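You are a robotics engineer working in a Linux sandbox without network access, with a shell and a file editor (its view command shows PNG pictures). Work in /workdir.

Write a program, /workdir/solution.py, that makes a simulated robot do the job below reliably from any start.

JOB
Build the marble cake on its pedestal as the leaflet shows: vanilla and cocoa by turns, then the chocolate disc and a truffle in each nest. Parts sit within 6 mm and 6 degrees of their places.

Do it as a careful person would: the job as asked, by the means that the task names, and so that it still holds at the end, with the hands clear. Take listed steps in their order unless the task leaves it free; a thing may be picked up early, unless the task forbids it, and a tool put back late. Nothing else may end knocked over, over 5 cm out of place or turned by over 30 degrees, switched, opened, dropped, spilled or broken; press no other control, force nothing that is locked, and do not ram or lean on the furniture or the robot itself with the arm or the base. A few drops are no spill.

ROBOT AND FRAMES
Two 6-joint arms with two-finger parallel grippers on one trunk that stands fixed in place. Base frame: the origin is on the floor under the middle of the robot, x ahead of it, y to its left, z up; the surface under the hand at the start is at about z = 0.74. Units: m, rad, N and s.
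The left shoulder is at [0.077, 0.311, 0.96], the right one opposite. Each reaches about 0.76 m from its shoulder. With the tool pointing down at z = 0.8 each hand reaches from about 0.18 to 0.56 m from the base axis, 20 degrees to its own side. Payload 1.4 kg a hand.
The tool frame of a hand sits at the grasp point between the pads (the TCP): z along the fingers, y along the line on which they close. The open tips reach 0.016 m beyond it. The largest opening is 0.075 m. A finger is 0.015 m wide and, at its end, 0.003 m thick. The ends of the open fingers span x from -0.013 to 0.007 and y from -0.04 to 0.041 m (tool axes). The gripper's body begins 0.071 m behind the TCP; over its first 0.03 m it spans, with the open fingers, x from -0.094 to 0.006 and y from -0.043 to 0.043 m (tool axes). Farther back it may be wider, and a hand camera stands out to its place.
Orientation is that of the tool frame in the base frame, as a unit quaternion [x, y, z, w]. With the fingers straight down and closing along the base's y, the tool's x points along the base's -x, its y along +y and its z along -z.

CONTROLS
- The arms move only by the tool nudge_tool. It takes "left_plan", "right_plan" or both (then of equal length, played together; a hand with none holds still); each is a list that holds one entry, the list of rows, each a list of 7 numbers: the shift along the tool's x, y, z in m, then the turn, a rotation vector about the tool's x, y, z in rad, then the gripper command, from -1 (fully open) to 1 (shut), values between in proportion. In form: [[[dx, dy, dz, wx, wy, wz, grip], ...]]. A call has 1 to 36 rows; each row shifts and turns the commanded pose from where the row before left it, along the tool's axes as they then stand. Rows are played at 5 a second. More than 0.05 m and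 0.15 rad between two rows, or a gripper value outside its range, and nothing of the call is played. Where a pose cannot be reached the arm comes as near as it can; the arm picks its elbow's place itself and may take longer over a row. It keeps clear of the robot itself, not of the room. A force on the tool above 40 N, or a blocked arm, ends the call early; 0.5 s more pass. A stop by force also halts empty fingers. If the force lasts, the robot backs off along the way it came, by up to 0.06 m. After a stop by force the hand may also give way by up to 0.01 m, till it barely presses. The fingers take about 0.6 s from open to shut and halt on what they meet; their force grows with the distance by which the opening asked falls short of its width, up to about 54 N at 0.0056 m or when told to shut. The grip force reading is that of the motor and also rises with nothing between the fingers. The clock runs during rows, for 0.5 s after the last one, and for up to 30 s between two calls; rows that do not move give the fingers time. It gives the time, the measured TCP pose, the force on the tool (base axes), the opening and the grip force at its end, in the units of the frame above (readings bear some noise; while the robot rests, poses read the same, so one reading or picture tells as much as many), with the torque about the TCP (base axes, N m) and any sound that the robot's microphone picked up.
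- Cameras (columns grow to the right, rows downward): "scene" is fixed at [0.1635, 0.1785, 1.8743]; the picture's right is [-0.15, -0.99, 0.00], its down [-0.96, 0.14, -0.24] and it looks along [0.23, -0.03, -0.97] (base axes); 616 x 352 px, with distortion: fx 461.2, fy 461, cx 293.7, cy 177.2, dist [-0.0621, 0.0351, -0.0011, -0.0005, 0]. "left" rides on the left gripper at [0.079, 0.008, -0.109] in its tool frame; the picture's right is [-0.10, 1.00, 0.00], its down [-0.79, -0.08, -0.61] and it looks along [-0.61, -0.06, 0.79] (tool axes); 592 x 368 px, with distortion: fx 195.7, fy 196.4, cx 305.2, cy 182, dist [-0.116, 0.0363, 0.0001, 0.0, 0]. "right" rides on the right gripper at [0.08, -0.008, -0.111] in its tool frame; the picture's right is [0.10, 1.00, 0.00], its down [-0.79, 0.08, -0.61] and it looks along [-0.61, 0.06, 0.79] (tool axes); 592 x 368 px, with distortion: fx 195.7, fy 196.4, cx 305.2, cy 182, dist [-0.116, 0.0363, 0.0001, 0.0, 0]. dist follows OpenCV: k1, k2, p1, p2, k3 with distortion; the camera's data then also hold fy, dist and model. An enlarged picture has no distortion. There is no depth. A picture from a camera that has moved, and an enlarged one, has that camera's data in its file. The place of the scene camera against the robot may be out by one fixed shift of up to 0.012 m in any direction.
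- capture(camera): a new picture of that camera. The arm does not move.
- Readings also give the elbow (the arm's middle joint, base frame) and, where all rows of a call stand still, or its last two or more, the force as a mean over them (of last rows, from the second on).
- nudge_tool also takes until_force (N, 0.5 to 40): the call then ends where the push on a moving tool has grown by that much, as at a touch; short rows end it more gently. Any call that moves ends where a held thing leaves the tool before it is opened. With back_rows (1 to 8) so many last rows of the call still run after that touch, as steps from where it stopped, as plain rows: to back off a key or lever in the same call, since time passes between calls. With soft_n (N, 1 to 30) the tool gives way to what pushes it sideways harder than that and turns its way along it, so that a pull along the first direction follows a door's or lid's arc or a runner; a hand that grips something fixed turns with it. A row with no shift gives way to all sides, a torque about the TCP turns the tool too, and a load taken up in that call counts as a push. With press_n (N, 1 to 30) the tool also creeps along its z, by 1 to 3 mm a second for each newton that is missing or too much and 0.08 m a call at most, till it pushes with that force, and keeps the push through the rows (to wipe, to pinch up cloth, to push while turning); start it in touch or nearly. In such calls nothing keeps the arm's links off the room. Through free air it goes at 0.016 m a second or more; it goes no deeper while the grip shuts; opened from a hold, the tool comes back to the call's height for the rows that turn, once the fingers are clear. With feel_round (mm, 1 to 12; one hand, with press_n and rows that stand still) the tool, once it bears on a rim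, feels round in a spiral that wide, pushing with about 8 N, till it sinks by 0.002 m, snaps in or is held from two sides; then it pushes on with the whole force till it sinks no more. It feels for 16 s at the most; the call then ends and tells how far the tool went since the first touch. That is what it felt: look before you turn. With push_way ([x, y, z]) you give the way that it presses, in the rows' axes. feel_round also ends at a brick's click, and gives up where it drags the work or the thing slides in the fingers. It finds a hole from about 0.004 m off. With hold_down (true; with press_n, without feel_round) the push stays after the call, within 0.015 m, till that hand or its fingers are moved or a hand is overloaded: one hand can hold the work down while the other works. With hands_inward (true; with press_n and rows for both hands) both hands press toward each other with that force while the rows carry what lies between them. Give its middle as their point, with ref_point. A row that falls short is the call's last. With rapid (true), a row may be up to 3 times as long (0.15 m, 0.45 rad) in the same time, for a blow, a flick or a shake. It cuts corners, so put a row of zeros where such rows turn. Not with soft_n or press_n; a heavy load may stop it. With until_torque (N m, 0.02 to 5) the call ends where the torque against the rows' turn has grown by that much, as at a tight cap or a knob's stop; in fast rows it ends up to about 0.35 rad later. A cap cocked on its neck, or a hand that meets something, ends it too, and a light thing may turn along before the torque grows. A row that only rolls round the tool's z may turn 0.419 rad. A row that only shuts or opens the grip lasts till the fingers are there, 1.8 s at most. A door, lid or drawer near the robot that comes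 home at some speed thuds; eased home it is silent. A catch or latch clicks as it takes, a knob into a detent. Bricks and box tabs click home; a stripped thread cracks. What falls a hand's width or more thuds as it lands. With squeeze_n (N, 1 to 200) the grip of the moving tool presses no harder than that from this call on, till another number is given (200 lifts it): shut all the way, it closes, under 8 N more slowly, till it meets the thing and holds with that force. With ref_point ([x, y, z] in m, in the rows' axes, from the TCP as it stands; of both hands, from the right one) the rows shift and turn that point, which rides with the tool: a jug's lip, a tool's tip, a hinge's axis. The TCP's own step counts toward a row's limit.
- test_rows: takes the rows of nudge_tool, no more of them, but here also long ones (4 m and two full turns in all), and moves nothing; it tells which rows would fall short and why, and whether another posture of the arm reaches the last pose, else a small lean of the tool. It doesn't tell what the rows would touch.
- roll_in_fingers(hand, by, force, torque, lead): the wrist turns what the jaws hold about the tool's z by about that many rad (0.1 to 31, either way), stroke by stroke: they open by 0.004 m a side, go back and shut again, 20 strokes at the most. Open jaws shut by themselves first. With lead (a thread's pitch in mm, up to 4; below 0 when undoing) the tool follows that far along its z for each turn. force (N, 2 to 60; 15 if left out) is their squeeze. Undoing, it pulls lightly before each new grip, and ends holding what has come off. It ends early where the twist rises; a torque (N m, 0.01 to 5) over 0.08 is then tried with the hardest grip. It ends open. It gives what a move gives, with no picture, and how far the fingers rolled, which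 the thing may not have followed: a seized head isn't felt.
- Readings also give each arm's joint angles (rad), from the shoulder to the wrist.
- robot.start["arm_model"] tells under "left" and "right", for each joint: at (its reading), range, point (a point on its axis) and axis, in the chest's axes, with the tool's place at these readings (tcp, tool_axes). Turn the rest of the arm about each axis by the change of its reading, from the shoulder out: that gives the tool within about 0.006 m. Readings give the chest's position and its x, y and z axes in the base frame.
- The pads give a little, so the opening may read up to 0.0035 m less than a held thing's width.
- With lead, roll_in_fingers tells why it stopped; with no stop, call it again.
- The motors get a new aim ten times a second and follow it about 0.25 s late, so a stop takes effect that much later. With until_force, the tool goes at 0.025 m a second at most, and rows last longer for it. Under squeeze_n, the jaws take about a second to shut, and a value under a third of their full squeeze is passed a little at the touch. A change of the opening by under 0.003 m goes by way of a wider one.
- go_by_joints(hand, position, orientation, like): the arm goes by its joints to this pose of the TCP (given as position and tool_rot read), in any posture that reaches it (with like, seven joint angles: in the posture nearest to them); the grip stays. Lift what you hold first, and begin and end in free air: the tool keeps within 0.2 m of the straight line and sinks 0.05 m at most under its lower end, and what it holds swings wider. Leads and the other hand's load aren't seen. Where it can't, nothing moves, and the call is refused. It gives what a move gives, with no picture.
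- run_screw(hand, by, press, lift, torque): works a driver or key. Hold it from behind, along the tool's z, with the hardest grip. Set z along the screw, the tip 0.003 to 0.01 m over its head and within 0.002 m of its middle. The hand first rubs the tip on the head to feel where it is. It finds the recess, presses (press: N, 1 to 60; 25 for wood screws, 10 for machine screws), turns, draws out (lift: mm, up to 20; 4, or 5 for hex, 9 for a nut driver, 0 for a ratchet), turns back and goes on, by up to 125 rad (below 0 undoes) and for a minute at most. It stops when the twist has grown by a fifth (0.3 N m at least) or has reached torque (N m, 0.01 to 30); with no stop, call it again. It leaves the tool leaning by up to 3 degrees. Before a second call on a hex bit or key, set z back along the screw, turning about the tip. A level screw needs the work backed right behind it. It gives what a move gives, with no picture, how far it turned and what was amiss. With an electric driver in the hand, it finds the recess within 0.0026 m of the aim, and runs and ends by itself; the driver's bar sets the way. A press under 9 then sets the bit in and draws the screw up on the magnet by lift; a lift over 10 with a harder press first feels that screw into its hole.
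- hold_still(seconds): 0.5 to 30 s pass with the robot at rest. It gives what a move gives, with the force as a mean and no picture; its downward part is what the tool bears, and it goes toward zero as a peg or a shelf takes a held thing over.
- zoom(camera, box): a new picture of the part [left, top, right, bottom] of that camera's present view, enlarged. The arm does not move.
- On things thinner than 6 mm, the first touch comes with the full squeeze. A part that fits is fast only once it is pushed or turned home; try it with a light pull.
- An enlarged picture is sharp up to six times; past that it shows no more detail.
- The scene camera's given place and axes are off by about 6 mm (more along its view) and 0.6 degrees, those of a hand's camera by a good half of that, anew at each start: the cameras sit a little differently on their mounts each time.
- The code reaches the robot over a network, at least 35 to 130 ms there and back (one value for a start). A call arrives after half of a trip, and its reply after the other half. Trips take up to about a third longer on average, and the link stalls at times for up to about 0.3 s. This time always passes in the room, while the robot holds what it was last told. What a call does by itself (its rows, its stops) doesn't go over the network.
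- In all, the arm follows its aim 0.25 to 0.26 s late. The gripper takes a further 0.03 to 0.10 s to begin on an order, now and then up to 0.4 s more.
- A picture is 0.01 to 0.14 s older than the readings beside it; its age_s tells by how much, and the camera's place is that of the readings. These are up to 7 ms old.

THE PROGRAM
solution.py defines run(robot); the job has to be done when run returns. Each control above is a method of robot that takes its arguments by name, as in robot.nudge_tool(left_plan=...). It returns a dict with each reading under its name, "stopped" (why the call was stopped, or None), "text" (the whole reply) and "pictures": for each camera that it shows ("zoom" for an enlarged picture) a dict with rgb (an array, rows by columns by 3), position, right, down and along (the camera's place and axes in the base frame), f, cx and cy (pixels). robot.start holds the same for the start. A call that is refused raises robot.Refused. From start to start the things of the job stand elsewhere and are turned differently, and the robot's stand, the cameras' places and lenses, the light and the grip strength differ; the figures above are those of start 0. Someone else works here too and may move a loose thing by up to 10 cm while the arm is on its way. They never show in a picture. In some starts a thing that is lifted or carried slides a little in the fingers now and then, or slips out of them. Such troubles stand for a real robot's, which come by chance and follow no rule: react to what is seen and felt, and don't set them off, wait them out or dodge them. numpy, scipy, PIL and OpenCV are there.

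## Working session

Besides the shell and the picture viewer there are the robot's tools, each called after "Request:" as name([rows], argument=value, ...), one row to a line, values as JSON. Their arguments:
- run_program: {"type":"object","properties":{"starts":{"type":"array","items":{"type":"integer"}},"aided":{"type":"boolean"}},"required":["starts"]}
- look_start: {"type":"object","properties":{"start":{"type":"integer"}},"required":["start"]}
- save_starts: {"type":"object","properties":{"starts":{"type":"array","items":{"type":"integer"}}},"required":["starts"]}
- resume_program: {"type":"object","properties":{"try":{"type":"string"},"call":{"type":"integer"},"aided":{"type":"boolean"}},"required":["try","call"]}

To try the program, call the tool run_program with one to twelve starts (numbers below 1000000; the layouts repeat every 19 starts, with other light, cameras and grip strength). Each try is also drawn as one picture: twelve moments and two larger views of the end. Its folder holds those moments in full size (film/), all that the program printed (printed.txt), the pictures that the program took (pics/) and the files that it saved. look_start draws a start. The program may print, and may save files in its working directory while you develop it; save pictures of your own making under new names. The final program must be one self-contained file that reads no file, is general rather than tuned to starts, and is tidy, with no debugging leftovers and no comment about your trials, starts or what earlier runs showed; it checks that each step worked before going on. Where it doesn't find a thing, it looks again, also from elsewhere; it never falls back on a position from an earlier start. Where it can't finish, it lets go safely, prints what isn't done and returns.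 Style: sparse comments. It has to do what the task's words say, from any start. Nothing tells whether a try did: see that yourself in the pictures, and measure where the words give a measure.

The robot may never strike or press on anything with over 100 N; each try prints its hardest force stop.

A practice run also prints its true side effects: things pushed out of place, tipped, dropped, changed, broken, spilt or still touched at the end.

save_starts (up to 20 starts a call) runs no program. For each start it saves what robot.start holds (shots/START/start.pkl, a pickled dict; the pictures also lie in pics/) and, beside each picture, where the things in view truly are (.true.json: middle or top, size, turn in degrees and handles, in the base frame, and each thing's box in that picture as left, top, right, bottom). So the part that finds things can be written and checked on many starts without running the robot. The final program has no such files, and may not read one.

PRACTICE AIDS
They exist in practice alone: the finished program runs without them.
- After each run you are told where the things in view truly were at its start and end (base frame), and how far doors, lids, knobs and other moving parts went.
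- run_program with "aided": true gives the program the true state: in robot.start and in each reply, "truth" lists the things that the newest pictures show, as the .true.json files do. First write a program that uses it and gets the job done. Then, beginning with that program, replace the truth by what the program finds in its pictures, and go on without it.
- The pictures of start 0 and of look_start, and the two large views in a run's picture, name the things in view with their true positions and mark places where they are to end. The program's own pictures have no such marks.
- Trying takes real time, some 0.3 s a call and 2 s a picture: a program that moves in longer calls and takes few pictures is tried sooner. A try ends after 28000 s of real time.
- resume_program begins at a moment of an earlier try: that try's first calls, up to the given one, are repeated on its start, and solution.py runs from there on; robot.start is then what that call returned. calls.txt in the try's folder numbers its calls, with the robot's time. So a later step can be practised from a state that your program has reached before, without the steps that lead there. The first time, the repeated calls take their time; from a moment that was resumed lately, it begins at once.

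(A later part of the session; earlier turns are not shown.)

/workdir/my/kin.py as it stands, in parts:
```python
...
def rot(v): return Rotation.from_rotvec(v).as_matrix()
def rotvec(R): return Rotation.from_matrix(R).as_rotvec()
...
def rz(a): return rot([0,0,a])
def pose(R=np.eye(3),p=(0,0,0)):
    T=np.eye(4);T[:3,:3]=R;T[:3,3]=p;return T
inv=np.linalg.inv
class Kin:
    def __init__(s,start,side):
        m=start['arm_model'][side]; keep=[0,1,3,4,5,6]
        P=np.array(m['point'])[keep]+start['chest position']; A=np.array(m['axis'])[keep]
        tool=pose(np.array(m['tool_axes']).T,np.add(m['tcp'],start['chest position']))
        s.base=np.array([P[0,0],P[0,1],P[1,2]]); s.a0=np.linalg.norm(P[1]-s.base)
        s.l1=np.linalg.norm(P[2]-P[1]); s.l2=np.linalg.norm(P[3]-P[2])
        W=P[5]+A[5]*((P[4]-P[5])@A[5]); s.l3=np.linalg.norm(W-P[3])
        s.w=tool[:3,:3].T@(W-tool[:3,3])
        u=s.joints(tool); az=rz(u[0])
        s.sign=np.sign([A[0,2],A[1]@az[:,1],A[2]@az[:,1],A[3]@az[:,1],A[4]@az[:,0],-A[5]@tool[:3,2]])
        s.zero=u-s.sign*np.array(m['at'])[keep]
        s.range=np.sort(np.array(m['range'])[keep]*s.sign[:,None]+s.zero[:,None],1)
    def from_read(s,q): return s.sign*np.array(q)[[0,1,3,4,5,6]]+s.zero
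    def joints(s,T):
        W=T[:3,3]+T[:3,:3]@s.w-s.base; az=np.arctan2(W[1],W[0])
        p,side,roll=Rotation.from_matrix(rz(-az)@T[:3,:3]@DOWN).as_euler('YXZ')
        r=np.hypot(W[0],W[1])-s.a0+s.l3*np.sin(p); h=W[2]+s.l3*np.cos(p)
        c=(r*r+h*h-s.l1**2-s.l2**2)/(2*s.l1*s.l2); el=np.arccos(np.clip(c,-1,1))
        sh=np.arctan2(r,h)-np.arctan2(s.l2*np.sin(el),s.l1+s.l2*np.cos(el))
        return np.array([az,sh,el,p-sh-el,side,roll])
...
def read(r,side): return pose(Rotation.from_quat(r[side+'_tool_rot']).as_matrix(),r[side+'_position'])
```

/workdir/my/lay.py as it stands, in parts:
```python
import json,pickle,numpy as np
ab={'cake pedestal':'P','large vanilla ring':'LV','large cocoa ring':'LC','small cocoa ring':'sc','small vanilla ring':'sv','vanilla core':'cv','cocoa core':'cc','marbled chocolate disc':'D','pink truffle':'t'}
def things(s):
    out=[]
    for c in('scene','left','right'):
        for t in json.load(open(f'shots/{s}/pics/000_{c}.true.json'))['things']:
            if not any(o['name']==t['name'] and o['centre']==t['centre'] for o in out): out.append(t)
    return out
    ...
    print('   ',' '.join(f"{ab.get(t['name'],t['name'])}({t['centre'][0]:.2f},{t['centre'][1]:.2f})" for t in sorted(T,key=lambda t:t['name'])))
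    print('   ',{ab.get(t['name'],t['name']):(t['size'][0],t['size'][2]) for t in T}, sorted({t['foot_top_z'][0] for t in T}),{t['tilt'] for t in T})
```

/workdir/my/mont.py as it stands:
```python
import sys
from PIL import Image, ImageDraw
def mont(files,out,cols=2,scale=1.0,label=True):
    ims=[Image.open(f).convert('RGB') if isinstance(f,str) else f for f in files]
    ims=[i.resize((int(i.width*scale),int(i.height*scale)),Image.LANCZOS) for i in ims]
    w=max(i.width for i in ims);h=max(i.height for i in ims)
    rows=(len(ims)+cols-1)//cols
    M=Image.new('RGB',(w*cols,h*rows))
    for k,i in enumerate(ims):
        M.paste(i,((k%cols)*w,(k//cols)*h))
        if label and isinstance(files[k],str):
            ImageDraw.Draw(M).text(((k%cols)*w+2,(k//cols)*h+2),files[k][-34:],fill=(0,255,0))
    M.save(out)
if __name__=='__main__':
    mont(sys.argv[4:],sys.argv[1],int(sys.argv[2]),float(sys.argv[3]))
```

```bash
cd /workdir; python -c "import matplotlib; print(matplotlib.__version__)"; cat > my/fr.py <<'E'
import sys,pickle; sys.path.insert(0,'/workdir/my')
from kin import *
np.set_printoptions(precision=1,suppress=True,linewidth=200)
for s in (0,5,15,9):
    st,log=pickle.load(open(f'runs/004_start{s}/log.pkl','rb'))
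    for side in('left','right'):
        K=Kin(st,side); L=[e for e in log if e['side']==side]
        c=np.array([K.joints(e['cmd']) for e in L]); q=np.array([K.joints(read(e['r'],side)) for e in L]); q2=np.array([K.from_read(e['r'][side+'_joint angles']) for e in L])
        print(s,side,'ik-read',1e3*(q-q2).mean(0),1e3*(q-q2).std(0))
        dq=np.diff(q,axis=0); lag=(c-q)[1:]; tag=np.array([e['tag'] for e in L])[1:]
        for tg in('rand','far'):
          out=[]
          for j in range(6):
            m=(abs(dq[:,j])>0.003)&(tag==tg)
            if m.sum()<3: continue
            A=np.c_[np.ones(m.sum()),np.sign(dq[m,j])]; x=np.linalg.lstsq(A,lag[m,j],rcond=None)[0]
            out.append('b%5.1f d%5.1f s%4.1f'%(*(1e3*x),1e3*(lag[m,j]-A@x).std()))
          print('  ',tg,' | '.join(out))
        if s==0 and side=='left':
            want=(c[1:]-q[:-1])
            for j in range(6):
                o=np.argsort(want[:54,j])[::2]; print(j,' '.join('%.0f:%.1f'%(1e3*want[i,j],1e3*lag[i,j]) for i in o))
    p=log[0]['pic']; print(p['f'],p['cx'],p['cy'],p['rgb'].shape,st['pictures']['left']['f'],st['pictures']['left']['dist'])
E
python my/fr.py
```

```text
0 left ik-read [-0.4  0.5  0.2 -0.4 -0.2  0.1] [0.9 0.9 1.1 1.2 1.1 1.1]
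   rand b -0.1 d  4.9 s 3.4 | b -2.9 d  9.8 s 6.8 | b -0.6 d 14.6 s 5.2 | b  1.4 d 11.4 s 3.7 | b -0.1 d 12.1 s 6.1
   far b  0.2 d  5.0 s 2.9 | b  0.9 d 21.4 s 5.4 | b -4.7 d 21.0 s 6.5 | b  1.0 d 19.7 s 5.3 | b  0.1 d 12.3 s 3.2 | b  0.7 d 16.4 s 3.3
0 -38:-4.2 -34:-7.6 -17:-11.3 -12:-8.7 -12:-9.2 -11:-7.6 -10:-4.5 -9:-2.0 -6:-1.7 -5:0.1 -4:-0.7 -4:-1.8 -1:1.4 -0:-0.7 0:0.9 1:-0.9 3:0.9 5:-0.0 6:6.0 6:4.4 8:4.0 8:3.2 9:5.4 11:6.1 15:7.2 15:9.6 26:8.4
1 -20:-17.3 -17:-18.0 -10:-10.7 -7:-7.1 -4:-5.0 -2:-3.8 -1:-0.6 0:0.2 2:2.7 3:4.7 3:3.0 4:3.7 4:4.1 5:3.6 6:5.7 6:5.2 7:8.4 7:5.8 8:9.0 8:6.7 9:9.3 12:11.6 12:12.7 16:17.1 17:17.1 18:16.6 22:19.5
2 -35:-21.0 -24:-26.3 -20:-19.1 -17:-14.6 -11:-8.7 -10:-9.9 -10:-10.4 -9:-6.7 -8:-7.1 -7:-7.6 -7:-5.4 -6:-6.0 -6:-5.4 -4:-4.9 -3:-2.2 -2:-2.0 -1:-2.5 0:-0.7 2:3.9 2:3.8 3:0.1 3:2.3 4:3.3 9:7.2 11:9.4 15:14.7 20:12.2
3 -44:-18.9 -36:-18.1 -32:-14.6 -31:-26.3 -25:-14.1 -23:-11.4 -21:-11.5 -19:-16.7 -17:-14.6 -16:-17.8 -15:-15.1 -12:-11.3 -9:-10.0 -6:-7.0 -5:-0.9 -2:-1.8 0:-1.1 1:0.4 1:1.7 5:3.2 8:7.0 14:15.1 15:11.1 19:18.1 27:11.2 38:17.6 49:21.8
4 -57:-10.2 -44:-11.7 -32:-10.9 -28:-9.5 -21:-7.6 -17:-12.0 -16:-11.0 -16:-11.8 -14:-10.7 -12:-9.5 -10:-5.8 -8:-6.5 -5:-2.2 -4:-2.3 0:-3.4 2:-0.7 3:2.2 4:3.1 6:4.0 13:11.5 17:13.2 23:13.2 26:13.7 28:13.7 30:16.1 36:16.5 40:14.5
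5 -62:-15.2 -47:-15.5 -37:-19.0 -34:-18.7 -27:-11.3 -18:-10.7 -14:-11.6 -9:-6.7 -9:-10.8 -8:-4.6 -5:-5.8 -5:-5.7 -4:-4.2 -3:-7.5 -2:-3.0 0:-1.9 1:-0.1 3:2.9 12:8.8 12:10.3 14:14.0 21:9.3 24:15.5 25:16.3 30:14.9 44:11.9 53:10.6
0 right ik-read [-0.2  0.4  0.1 -0.3 -0.3 -0. ] [0.5 0.9 1.2 1.3 1.2 0.7]
   rand 
   far b  1.6 d  1.6 s 2.1 | b -0.2 d 27.1 s 3.4 | b -6.5 d 21.5 s 5.5 | b  0.9 d 14.9 s 4.3 | b  0.0 d 11.2 s 2.9 | b -0.4 d 14.4 s 3.3
183.0 302.4 184.3 (373, 592, 3) 195.7 [-0.1  0.   0.   0.   0. ]
5 left ik-read [-0.2  0.4 -0.2  0.1 -0.4  0.3] [0.7 0.9 1.2 1.2 0.9 1.1]
   rand b -0.1 d  4.4 s 3.4 | b-14.6 d  7.5 s 3.1 | b -2.9 d 10.3 s 6.4 | b -1.9 d  9.1 s 5.4 | b -1.1 d 13.8 s 5.3 | b -0.1 d 15.7 s 3.8
   far b -2.0 d  4.7 s 2.8 | b  0.3 d 20.3 s 4.8 | b -0.1 d 15.6 s 7.5 | b -3.6 d 15.3 s 5.2 | b -0.6 d 15.7 s 2.9 | b  1.0 d 18.2 s 4.0
5 right ik-read [-0.3 -0.4  0.9 -0.9  0.4  0. ] [0.4 1.  2.1 1.4 1.2 0.8]
   rand 
   far b  2.6 d  2.6 s 3.0 | b -0.5 d 25.9 s 6.6 | b -5.7 d 17.3 s 9.1 | b -0.2 d 16.7 s 4.8 | b  0.3 d 16.0 s 1.7 | b -1.6 d 20.9 s 4.0
183.0 302.4 184.3 (373, 592, 3) 195.7 [-0.1  0.   0.   0.   0. ]
15 left ik-read [-0.3 -0.  -0.2  0.1  0.1  0.6] [0.8 1.1 1.7 1.9 0.9 0.9]
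   rand b  0.5 d  3.8 s 2.8 | b 12.5 d  7.6 s 2.8 | b  2.8 d  3.4 s 8.1 | b -0.1 d 12.4 s 7.8 | b  1.0 d 14.8 s 3.2 | b  0.9 d 15.0 s 5.2
   far b -6.3 d  7.1 s 4.0 | b -9.6 d 19.5 s 4.1 | b  5.0 d 12.5 s 6.9 | b -0.8 d 16.7 s 4.3 | b  1.0 d 15.8 s 3.3 | b  5.1 d 19.6 s 2.9
15 right ik-read [-0.2 -0.7  1.   0.3  0.5  0.4] [0.6 1.1 1.1 1.7 0.9 0.8]
   rand 
   far b  3.7 d  3.7 s 1.2 | b -2.8 d 27.7 s 4.5 | b -2.8 d 22.8 s 2.3 | b -1.8 d 20.0 s 2.2 | b  0.5 d 12.6 s 2.2 | b  0.2 d 18.6 s 1.3
183.0 302.4 184.3 (373, 592, 3) 195.7 [-0.1  0.   0.   0.   0. ]
9 left ik-read [-0.   0.1 -0.2 -0.1 -0.1 -0.2] [0.6 1.1 1.2 1.3 1.  1.1]
   rand b  1.3 d  4.9 s 3.3 | b -1.4 d 15.9 s 1.5 | b -6.7 d 11.6 s 6.0 | b  1.3 d 10.9 s 5.5 | b  0.1 d 11.6 s 4.2 | b -0.6 d 13.3 s 7.1
   far b -0.3 d  6.4 s 3.3 | b -0.2 d 22.3 s 6.9 | b -3.7 d 17.9 s 7.4 | b -0.4 d 16.8 s 5.9 | b  0.5 d 11.0 s 2.5 | b  1.0 d 17.2 s 3.1
9 right ik-read [-0.1  0.6 -0.6 -0.2 -0.8  0. ] [0.7 0.7 1.2 1.1 1.1 0.7]
   rand 
   far b  2.0 d  2.0 s 1.6 | b -5.1 d 25.1 s 3.8 | b  2.4 d 19.2 s 1.3 | b -5.3 d 15.0 s 2.3 | b  0.7 d 14.9 s 1.4 | b  2.4 d 16.3 s 2.5
183.0 302.4 184.3 (373, 592, 3) 195.7 [-0.1  0.   0.   0.   0. ]Traceback (most recent call last):
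  File "<string>", line 1, in <module>
    import matplotlib; print(matplotlib.__version__)
    ^^^^^^^^^^^^^^^^^
ModuleNotFoundError: No module named 'matplotlib'
```

```bash
cd /workdir; cat > my/v1.py <<'E'
import sys,pickle; sys.path.insert(0,'/workdir/my')
from mont import *
ims=[]
for s,idx in ((0,(0,3,60)),(5,(5,56,70)),(15,(0,4,63))):
    st,log=pickle.load(open(f'runs/004_start{s}/log.pkl','rb'))
    ims+=[Image.fromarray(log[i]['pic']['rgb']) for i in idx]
mont(ims,'my/a.png',3,0.9)
E
python my/v1.py
```

```text
(no output)
```

View /workdir/my/a.png

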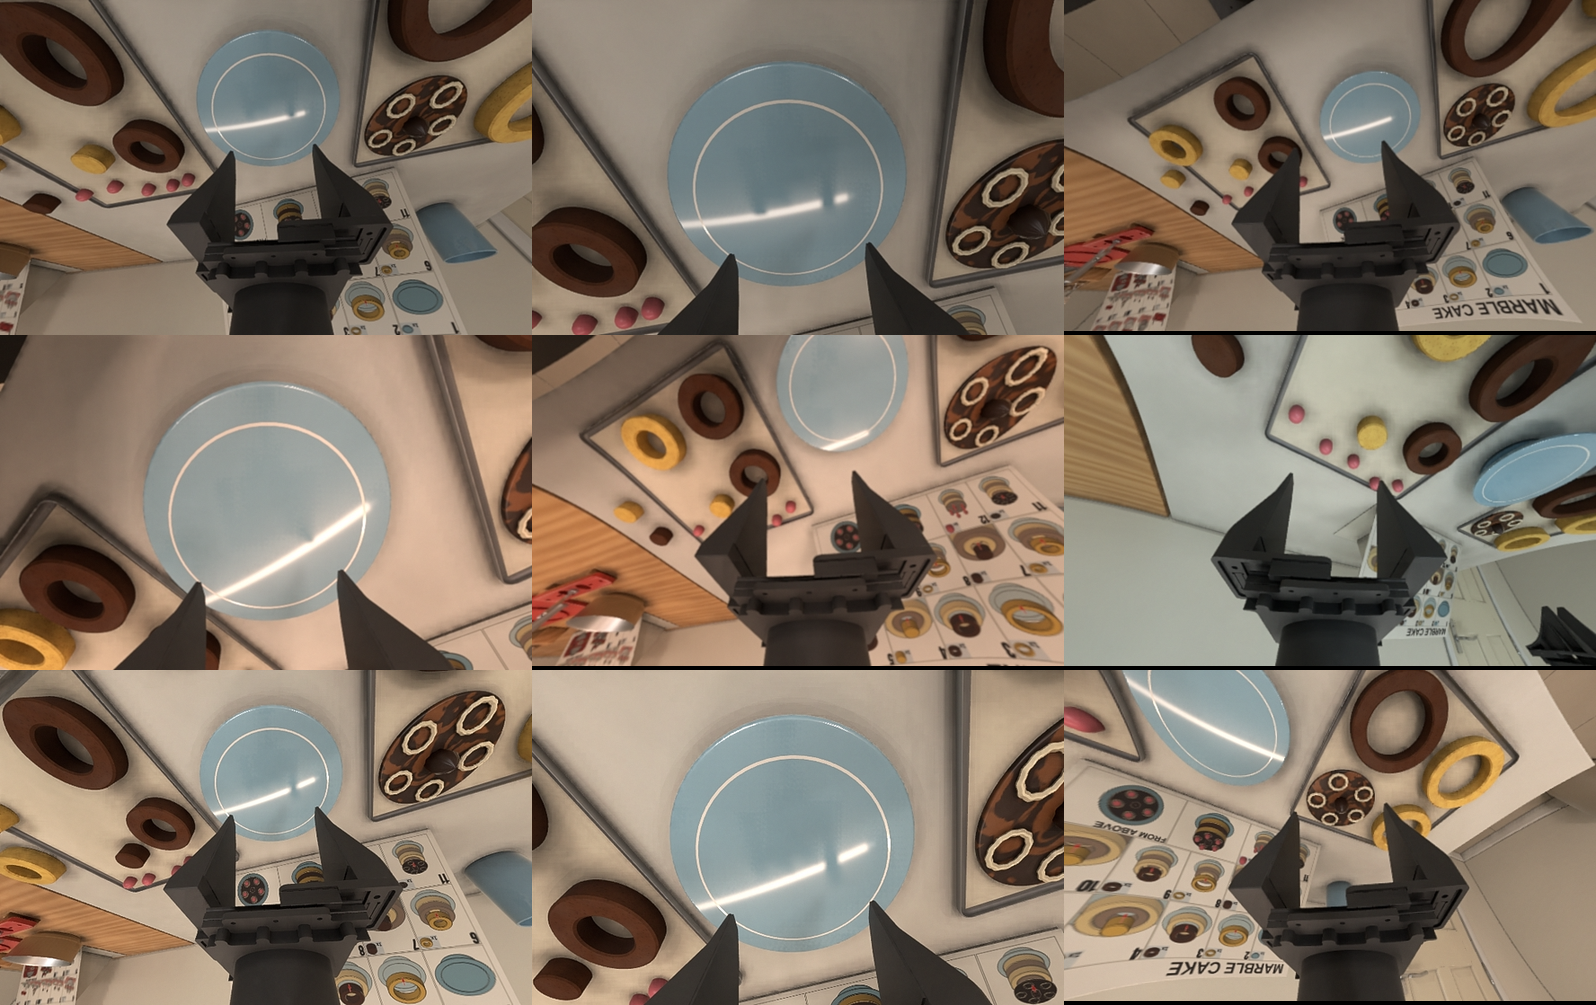

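```bash
cd /workdir; cat > my/vis.py <<'E'
import cv2
from kin import *
PLAIN,VANILLA,COCOA,PINK,BLUE,DARK=range(6)
def unit(v): return v/(np.linalg.norm(v,axis=-1,keepdims=True)+1e-12)
def apply(T,X): return np.asarray(X)@T[:3,:3].T+T[:3,3]
class Solid:
    """A closed (radius, height) outline in mm, turned about an upright axis."""
    def __init__(s,outline,colour=None,at=(0,0),n=72):
        s.v=np.array(outline,float)/1000; s.colour=colour; s.at=np.array([*at,0])/1000; s.n=n
        s.e=np.roll(s.v,-1,0)-s.v; s.normal=unit(s.e[:,::-1]*[1,-1])
        s.mid=np.array([0,0,(s.v[:,1].min()+s.v[:,1].max())/2]); s.bound=np.hypot(s.v[:,0],s.v[:,1]-s.mid[2]).max()
    def contour(s,eye):
        eye=eye-s.at; er=max(np.hypot(eye[0],eye[1]),1e-9); a0=np.arctan2(eye[1],eye[0])
        a=np.arange(s.n)*2*np.pi/s.n; nr,nz=s.normal.T; r,z=s.v.T
        front=nr[:,None]*(er*np.cos(a-a0)-r[:,None])+(nz*(eye[2]-z))[:,None]>0
        k,i=np.nonzero((front!=np.roll(front,1,0))&(r>0)[:,None])
        out=np.c_[np.cos(a[i]),np.sin(a[i])]; X=np.c_[out*r[k,None],z[k]]
        m=(s.normal+np.roll(s.normal,1,0))[k]
        N=unit(np.cross(np.c_[-out[:,1],out[:,0],0*k],X-eye))
        N*=np.sign(np.sum(N*np.c_[out*m[:,:1],m[:,1]],1))[:,None]
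        Xs,Ns=[X],[N]; step=2*np.pi*r.max()/s.n
        for k in np.nonzero((abs(nr)>1e-6)&(r+s.e[:,0]/2>0))[0]:
            c=(r[k]-nz[k]*(eye[2]-z[k])/nr[k])/er; count=int(np.hypot(*s.e[k])/step+0.5)
            if abs(c)<1 and count:
                p=s.v[k]+np.outer((np.arange(count)+.5)/count,s.e[k])
                for b in(a0+np.arccos(c),a0-np.arccos(c)):
                    Xs.append(np.c_[p[:,0]*np.cos(b),p[:,0]*np.sin(b),p[:,1]]); Ns.append(np.tile([nr[k]*np.cos(b),nr[k]*np.sin(b),nz[k]],(count,1)))
        return np.vstack(Xs)+s.at,np.vstack(Ns)
    def cast(s,eye,D):
        eye=eye-s.at; t=np.full(len(D),np.inf); c=s.mid-eye; along=D@c
        near=np.nonzero(c@c-along**2<s.bound**2)[0]
        if not len(near): return t
        D=D[near]; A=D[:,0]**2+D[:,1]**2; B=D[:,:2]@eye[:2]; C=eye[:2]@eye[:2]; best=t[near]
        with np.errstate(all='ignore'):
            for (r,z),(dr,dz) in zip(s.v,s.e):
                if dz==0:
                    h=(z-eye[2])/D[:,2]; u=(np.sqrt(A*h*h+2*B*h+C)-r)/dr
                elif r or dr:
                    p=r+dr/dz*(eye[2]-z); q=dr/dz*D[:,2]; a,b=A-q*q,B-p*q
                    h=(-b-np.sign(dz)*np.sqrt(b*b-a*(C-p*p)))/a; u=(eye[2]+h*D[:,2]-z)/dz
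                else: continue
                best=np.where((u>=0)&(u<=1)&(h>0)&(h<best),h,best)
        t[near]=best; return t
def ring(ri,ro,ct=1.5,cb=1.5,h=28):
    inner=[(ri+ct,h),(ri,h-ct),(ri,cb),(ri+cb,0)] if ri else [(0,h),(0,0)]
    return [(ro-cb,0),(ro,cb),(ro,h-ct),(ro-ct,h)]+inner
SHAPES={}
def shapes(L=(44.5,65,1.5,1.5),S=(23,43,1.5,1.5),C=(21.5,1.5,1.5),P=(84,67,68.3,1.5),D=(66,4,45,13,16.5,7.5),T=(11,11,22)):
    SHAPES['large']=[Solid(ring(*L),n=96)]; SHAPES['small']=[Solid(ring(*S))]; SHAPES['core']=[Solid(ring(0,*C),n=60)]
    SHAPES['truffle']=[Solid([(0,0),(T[0],0)]+[(T[0]*np.cos(a),T[1]+(T[2]-T[1])*np.sin(a)) for a in np.arange(8)*np.pi/16]+[(0,T[2])],n=48)]
    SHAPES['pedestal']=[Solid([(0,30),(60,30),(P[0]-3,35),(P[0],40-P[3]),(P[0]-P[3]*.7,40),(0,40)],n=120),Solid([(P[1],40),(P[2],40),(P[2],40.1),(P[1],40.1)],PLAIN,n=72)]
    SHAPES['disc']=[Solid([(0,0),(D[0]-.7,0),(D[0],D[1]/2),(D[0]-1,D[1]),(13,D[1]),(13,20),(9,27),(0,35)],n=96)]+[
        Solid([(D[3],D[1]),(D[4],D[1]),(D[4],D[5]),(D[3],D[5])],PLAIN,(D[2]*np.cos(a),D[2]*np.sin(a)),24) for a in np.arange(5)*2*np.pi/5]
shapes()
class Thing:
    def __init__(s,kind,colour,T): s.kind,s.colour,s.T=kind,colour,T
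def from_truth(t):
    n=t['name']; kind=[k for k in SHAPES if k in n and 'tray' not in n]
    if not kind: return None
    col=VANILLA if 'vanilla' in n else PINK if 'pink' in n else BLUE if 'pedestal' in n else COCOA
    return Thing(kind[0],col,pose(rz(np.radians(t['yaw']+90)),[*t['centre'][:2],t['foot_top_z'][0]]))
def white(rgb):
    px=rgb[::3,::3].reshape(-1,3).astype(float)+1; L=np.log(px); ab=L[:,:2]-L[:,1:]
    ok=(px[:,1]>np.percentile(px[:,1],50))&(px.max(1)<250); c=np.array([.08,.08])
    for w in(.25,.12,.06,.06): c=np.median(ab[ok&(np.linalg.norm(ab-c,axis=1)<w)],0)
    level=np.median(px[ok&(np.linalg.norm(ab-c,axis=1)<.06),1])
    return level*np.exp([c[0],0,-c[1]])
def ramp(x,a,b): return np.clip((x-a)/(b-a),0,1)
def membership(c,colour):
    L=np.log(c+0.02); a,b=L[...,0]-L[...,1],L[...,1]-L[...,2]; g=c[...,1]
    if colour==VANILLA: return ramp(b,.22,.42)*ramp(b-1.3*a,0,.15)
    if colour==COCOA: return ramp(a,.14,.28)*ramp(1.3*a-b,-.05,.1)*ramp(b/np.maximum(a,.1),.0,.2)*ramp(g,.6,.45)
    if colour==PINK: return ramp(a,.22,.42)*ramp(b,.1,.0)*ramp(c[...,0],.25,.4)
    if colour==BLUE: return ramp(-a-b,.12,.28)
    return ramp(c.max(-1),.5,.4)*ramp(np.hypot(a,b),.25,.15)
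class View:
    def __init__(s,p,wb=None):
        s.rgb=p['rgb']; s.f=p['f']; s.c=np.array([p['cx'],p['cy']])
        if 'dist' in p:
            K=np.array([[p['f'],0,p['cx']],[0,p['fy'],p['cy']],[0,0,1]]); K2=K.copy(); K2[1,1]=p['f']
            s.rgb=cv2.undistort(s.rgb,K,np.array(p['dist']),None,K2)
        R=np.array([p['right'],p['down'],p['along']]).T; u,_,v=np.linalg.svd(R)
        s.T=pose(u@v,p['position']); s.img=(s.rgb/(white(s.rgb) if wb is None else wb)).astype(np.float32)
    def project(s,X):
        Y=(X-s.T[:3,3])@s.T[:3,:3]; return s.c+s.f*Y[...,:2]/np.maximum(Y[...,2:],1e-4)
    def inside(s,uv,m=2): return (uv[...,0]>m)&(uv[...,1]>m)&(uv[...,0]<s.img.shape[1]-1-m)&(uv[...,1]<s.img.shape[0]-1-m)
    def sample(s,uv): return cv2.remap(s.img,uv.astype(np.float32),None,cv2.INTER_LINEAR,borderMode=cv2.BORDER_REPLICATE)
def cast(things,eye,D):
    depth=np.full(len(D),np.inf); colour=np.zeros(len(D),int); owner=np.full(len(D),-1)
    for i,t in enumerate(things):
        e=(eye-t.T[:3,3])@t.T[:3,:3]; d=D@t.T[:3,:3]
        for s in SHAPES[t.kind]:
            h=s.cast(e,d); m=h<depth; depth[m]=h[m]; owner[m]=i; colour[m]=t.colour if s.colour is None else s.colour
    return depth,colour,owner
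def outline(view,thing,others):
    eye=view.T[:3,3]; e=apply(inv(thing.T),eye)
    parts=[s.contour(e) for s in SHAPES[thing.kind]]
    X=apply(thing.T,np.vstack([p[0] for p in parts])); N=np.vstack([p[1] for p in parts])@thing.T[:3,:3].T
    ok=view.inside(view.project(X)); X,N=X[ok],N[ok]; n=len(X)
    depth,col,own=cast([thing]+[o for o in others if o is not thing],eye,unit(np.vstack([X-3e-4*N,X+3e-4*N])-eye))
    dist=np.linalg.norm(X-eye,axis=1)
    ok=(own[:n]==0)&(depth[n:]>dist-.002)&(col[:n]!=col[n:])
    return X[ok],N[ok],col[:n][ok],col[n:][ok]
def edges(view,X,N,cin,cout,reach):
    """Offset along N of the colour edge near each outline point."""
    uv=view.project(X); n=(view.project(X+1e-4*N)-uv)/1e-4; px=1/np.linalg.norm(n,axis=1)
    half=int(np.clip(reach/np.median(px),2,60))+5; o=np.arange(-half,half+1)
    c=view.sample(uv[:,None]+o[:,None]*(n*px[:,None])[:,None])
    m=np.zeros(c.shape[:2],np.float32); key=np.where(cin!=PLAIN,cin,cout)
    for k in np.unique(key): m[key==k]=membership(c[key==k],k)
    m[cin==PLAIN]*=-1
    step=cv2.filter2D(m,-1,np.array([[.25,.45,.3,0,-.3,-.45,-.25]]),borderType=cv2.BORDER_REPLICATE)
    g=np.linalg.norm(np.gradient(c,axis=1),axis=2)
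    sc=np.maximum(step,0)*np.sqrt(g)*(1-.4*(o/half)**2); sc[:,:4]=0; sc[:,-4:]=0
    i=np.arange(len(X)); j=np.clip(sc.argmax(1),4,2*half-4); q=step[i,j]
    j=j+np.stack([g[i,j+d] for d in(-1,0,1)]).argmax(0)-1
    a,b,d=g[i,j-1],g[i,j],g[i,j+1]; sub=np.clip(.5*(a-d)/np.minimum(a-2*b+d,-1e-6),-.7,.7)
    return (o[j]+sub)*px,px,q>.3
def fit(view,group,others,prior,reaches,move_view=False,dbg=None):
    c=view.T[:3,3].copy() if move_view else group[0].T[:3,3].copy(); x=np.zeros(6); P=np.diag(1/np.array(prior,float)**2)
    for reach in reaches:
        parts=[outline(view,t,others) for t in group]; X,N,ci,co=[np.concatenate(p) for p in zip(*parts)]
        if len(X)<8: return 0,None
        r,px,ok=edges(view,X,N,ci,co,reach); J=np.c_[N,np.cross(X-c,N)]; d=np.zeros(6); sig=np.hypot(px,3e-4)*2
        for scale in(1,.6,.35,.2,.2):
            w=ok/(1+((r-J@d)/np.maximum(scale*reach,px*.8))**2)**2/sig**2
            H=J.T@(J*w[:,None])+P; d=np.linalg.solve(H,J.T@(w*r)-P@x)
        x+=d; R=rot(d[3:]); M=pose(R,c+d[:3]-R@c)
        if move_view: view.T=inv(M)@view.T; c=view.T[:3,3].copy()
        else:
            for t in group: t.T=M@t.T
            c=c+d[:3]
    res=r-J@d
    if dbg is not None: dbg.update(X=X,N=N,r=r,res=res,ok=ok,px=px)
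    return np.mean(ok&(abs(res)<1.2*px+4e-4)),np.linalg.inv(H)
def draw(view,things,k=2,reach=.002):
    im=cv2.resize(view.rgb,None,fx=k,fy=k,interpolation=cv2.INTER_CUBIC)
    for t in things:
        X,N,ci,co=outline(view,t,things)
        if not len(X): continue
        r,px,ok=edges(view,X,N,ci,co,reach)
        for p,g in zip(view.project(X),ok&(abs(r)<1.2*px+4e-4)): cv2.circle(im,tuple(np.round((p+.5)*k-.5).astype(int)),1,(0,255,0) if g else (255,0,255),-1)
    return im
E
cat > my/g1.py <<'E'
import sys,pickle,json; sys.path.insert(0,'/workdir/my')
from vis import *; from mont import *; import lay,time
np.set_printoptions(precision=2,suppress=True,linewidth=200)
def load(f):
    p=json.load(open(f+'.json')); p['rgb']=np.array(Image.open(f+'.png').convert('RGB')); return p
TH=[from_truth(t) for t in lay.things(8)]
ims=[]; wb=white(load('runs/003_start8/pics/001_zoom')['rgb'])
for n in('001','002','005','006','082','016'):
    v=View(load(f'runs/003_start8/pics/{n}_zoom'),wb if n<'010' else None)
    t=time.time(); T0=v.T.copy()
    q,C=fit(v,TH,TH,[.01]*3+[.03]*3,[.03,.02,.012,.006,.003,.002,.0015],True); print(n,q,time.time()-t,1e3*(v.T-T0)[:3,3],np.degrees(rotvec(v.T[:3,:3]@T0[:3,:3].T)))
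    ims.append(Image.fromarray(draw(v,TH,1.5)))
mont(ims,'my/a.png',2)
E
python my/g1.py
```

```text
001 0.7925311203319502 0.1687941551208496 [ 3.12 13.31 -0.21] [-0.4   0.71  0.65]
002 0.9529411764705882 0.11941814422607422 [-1.86  8.69 -0.37] [-0.17  0.36  0.85]
005 0.46458923512747874 0.13791275024414062 [-0.25  5.    1.65] [0.12 0.42 0.84]
006 0.9074074074074074 0.18498992919921875 [ 1.   15.25  0.4 ] [-0.4   0.7   0.71]
082 0.48628048780487804 0.14011597633361816 [-7.19 -4.6   6.88] [ 2.46 -0.05  3.38]
016 0.536779324055666 0.13170242309570312 [-0.1  -6.37  1.68] [ 1.96 -0.44  2.91]
```

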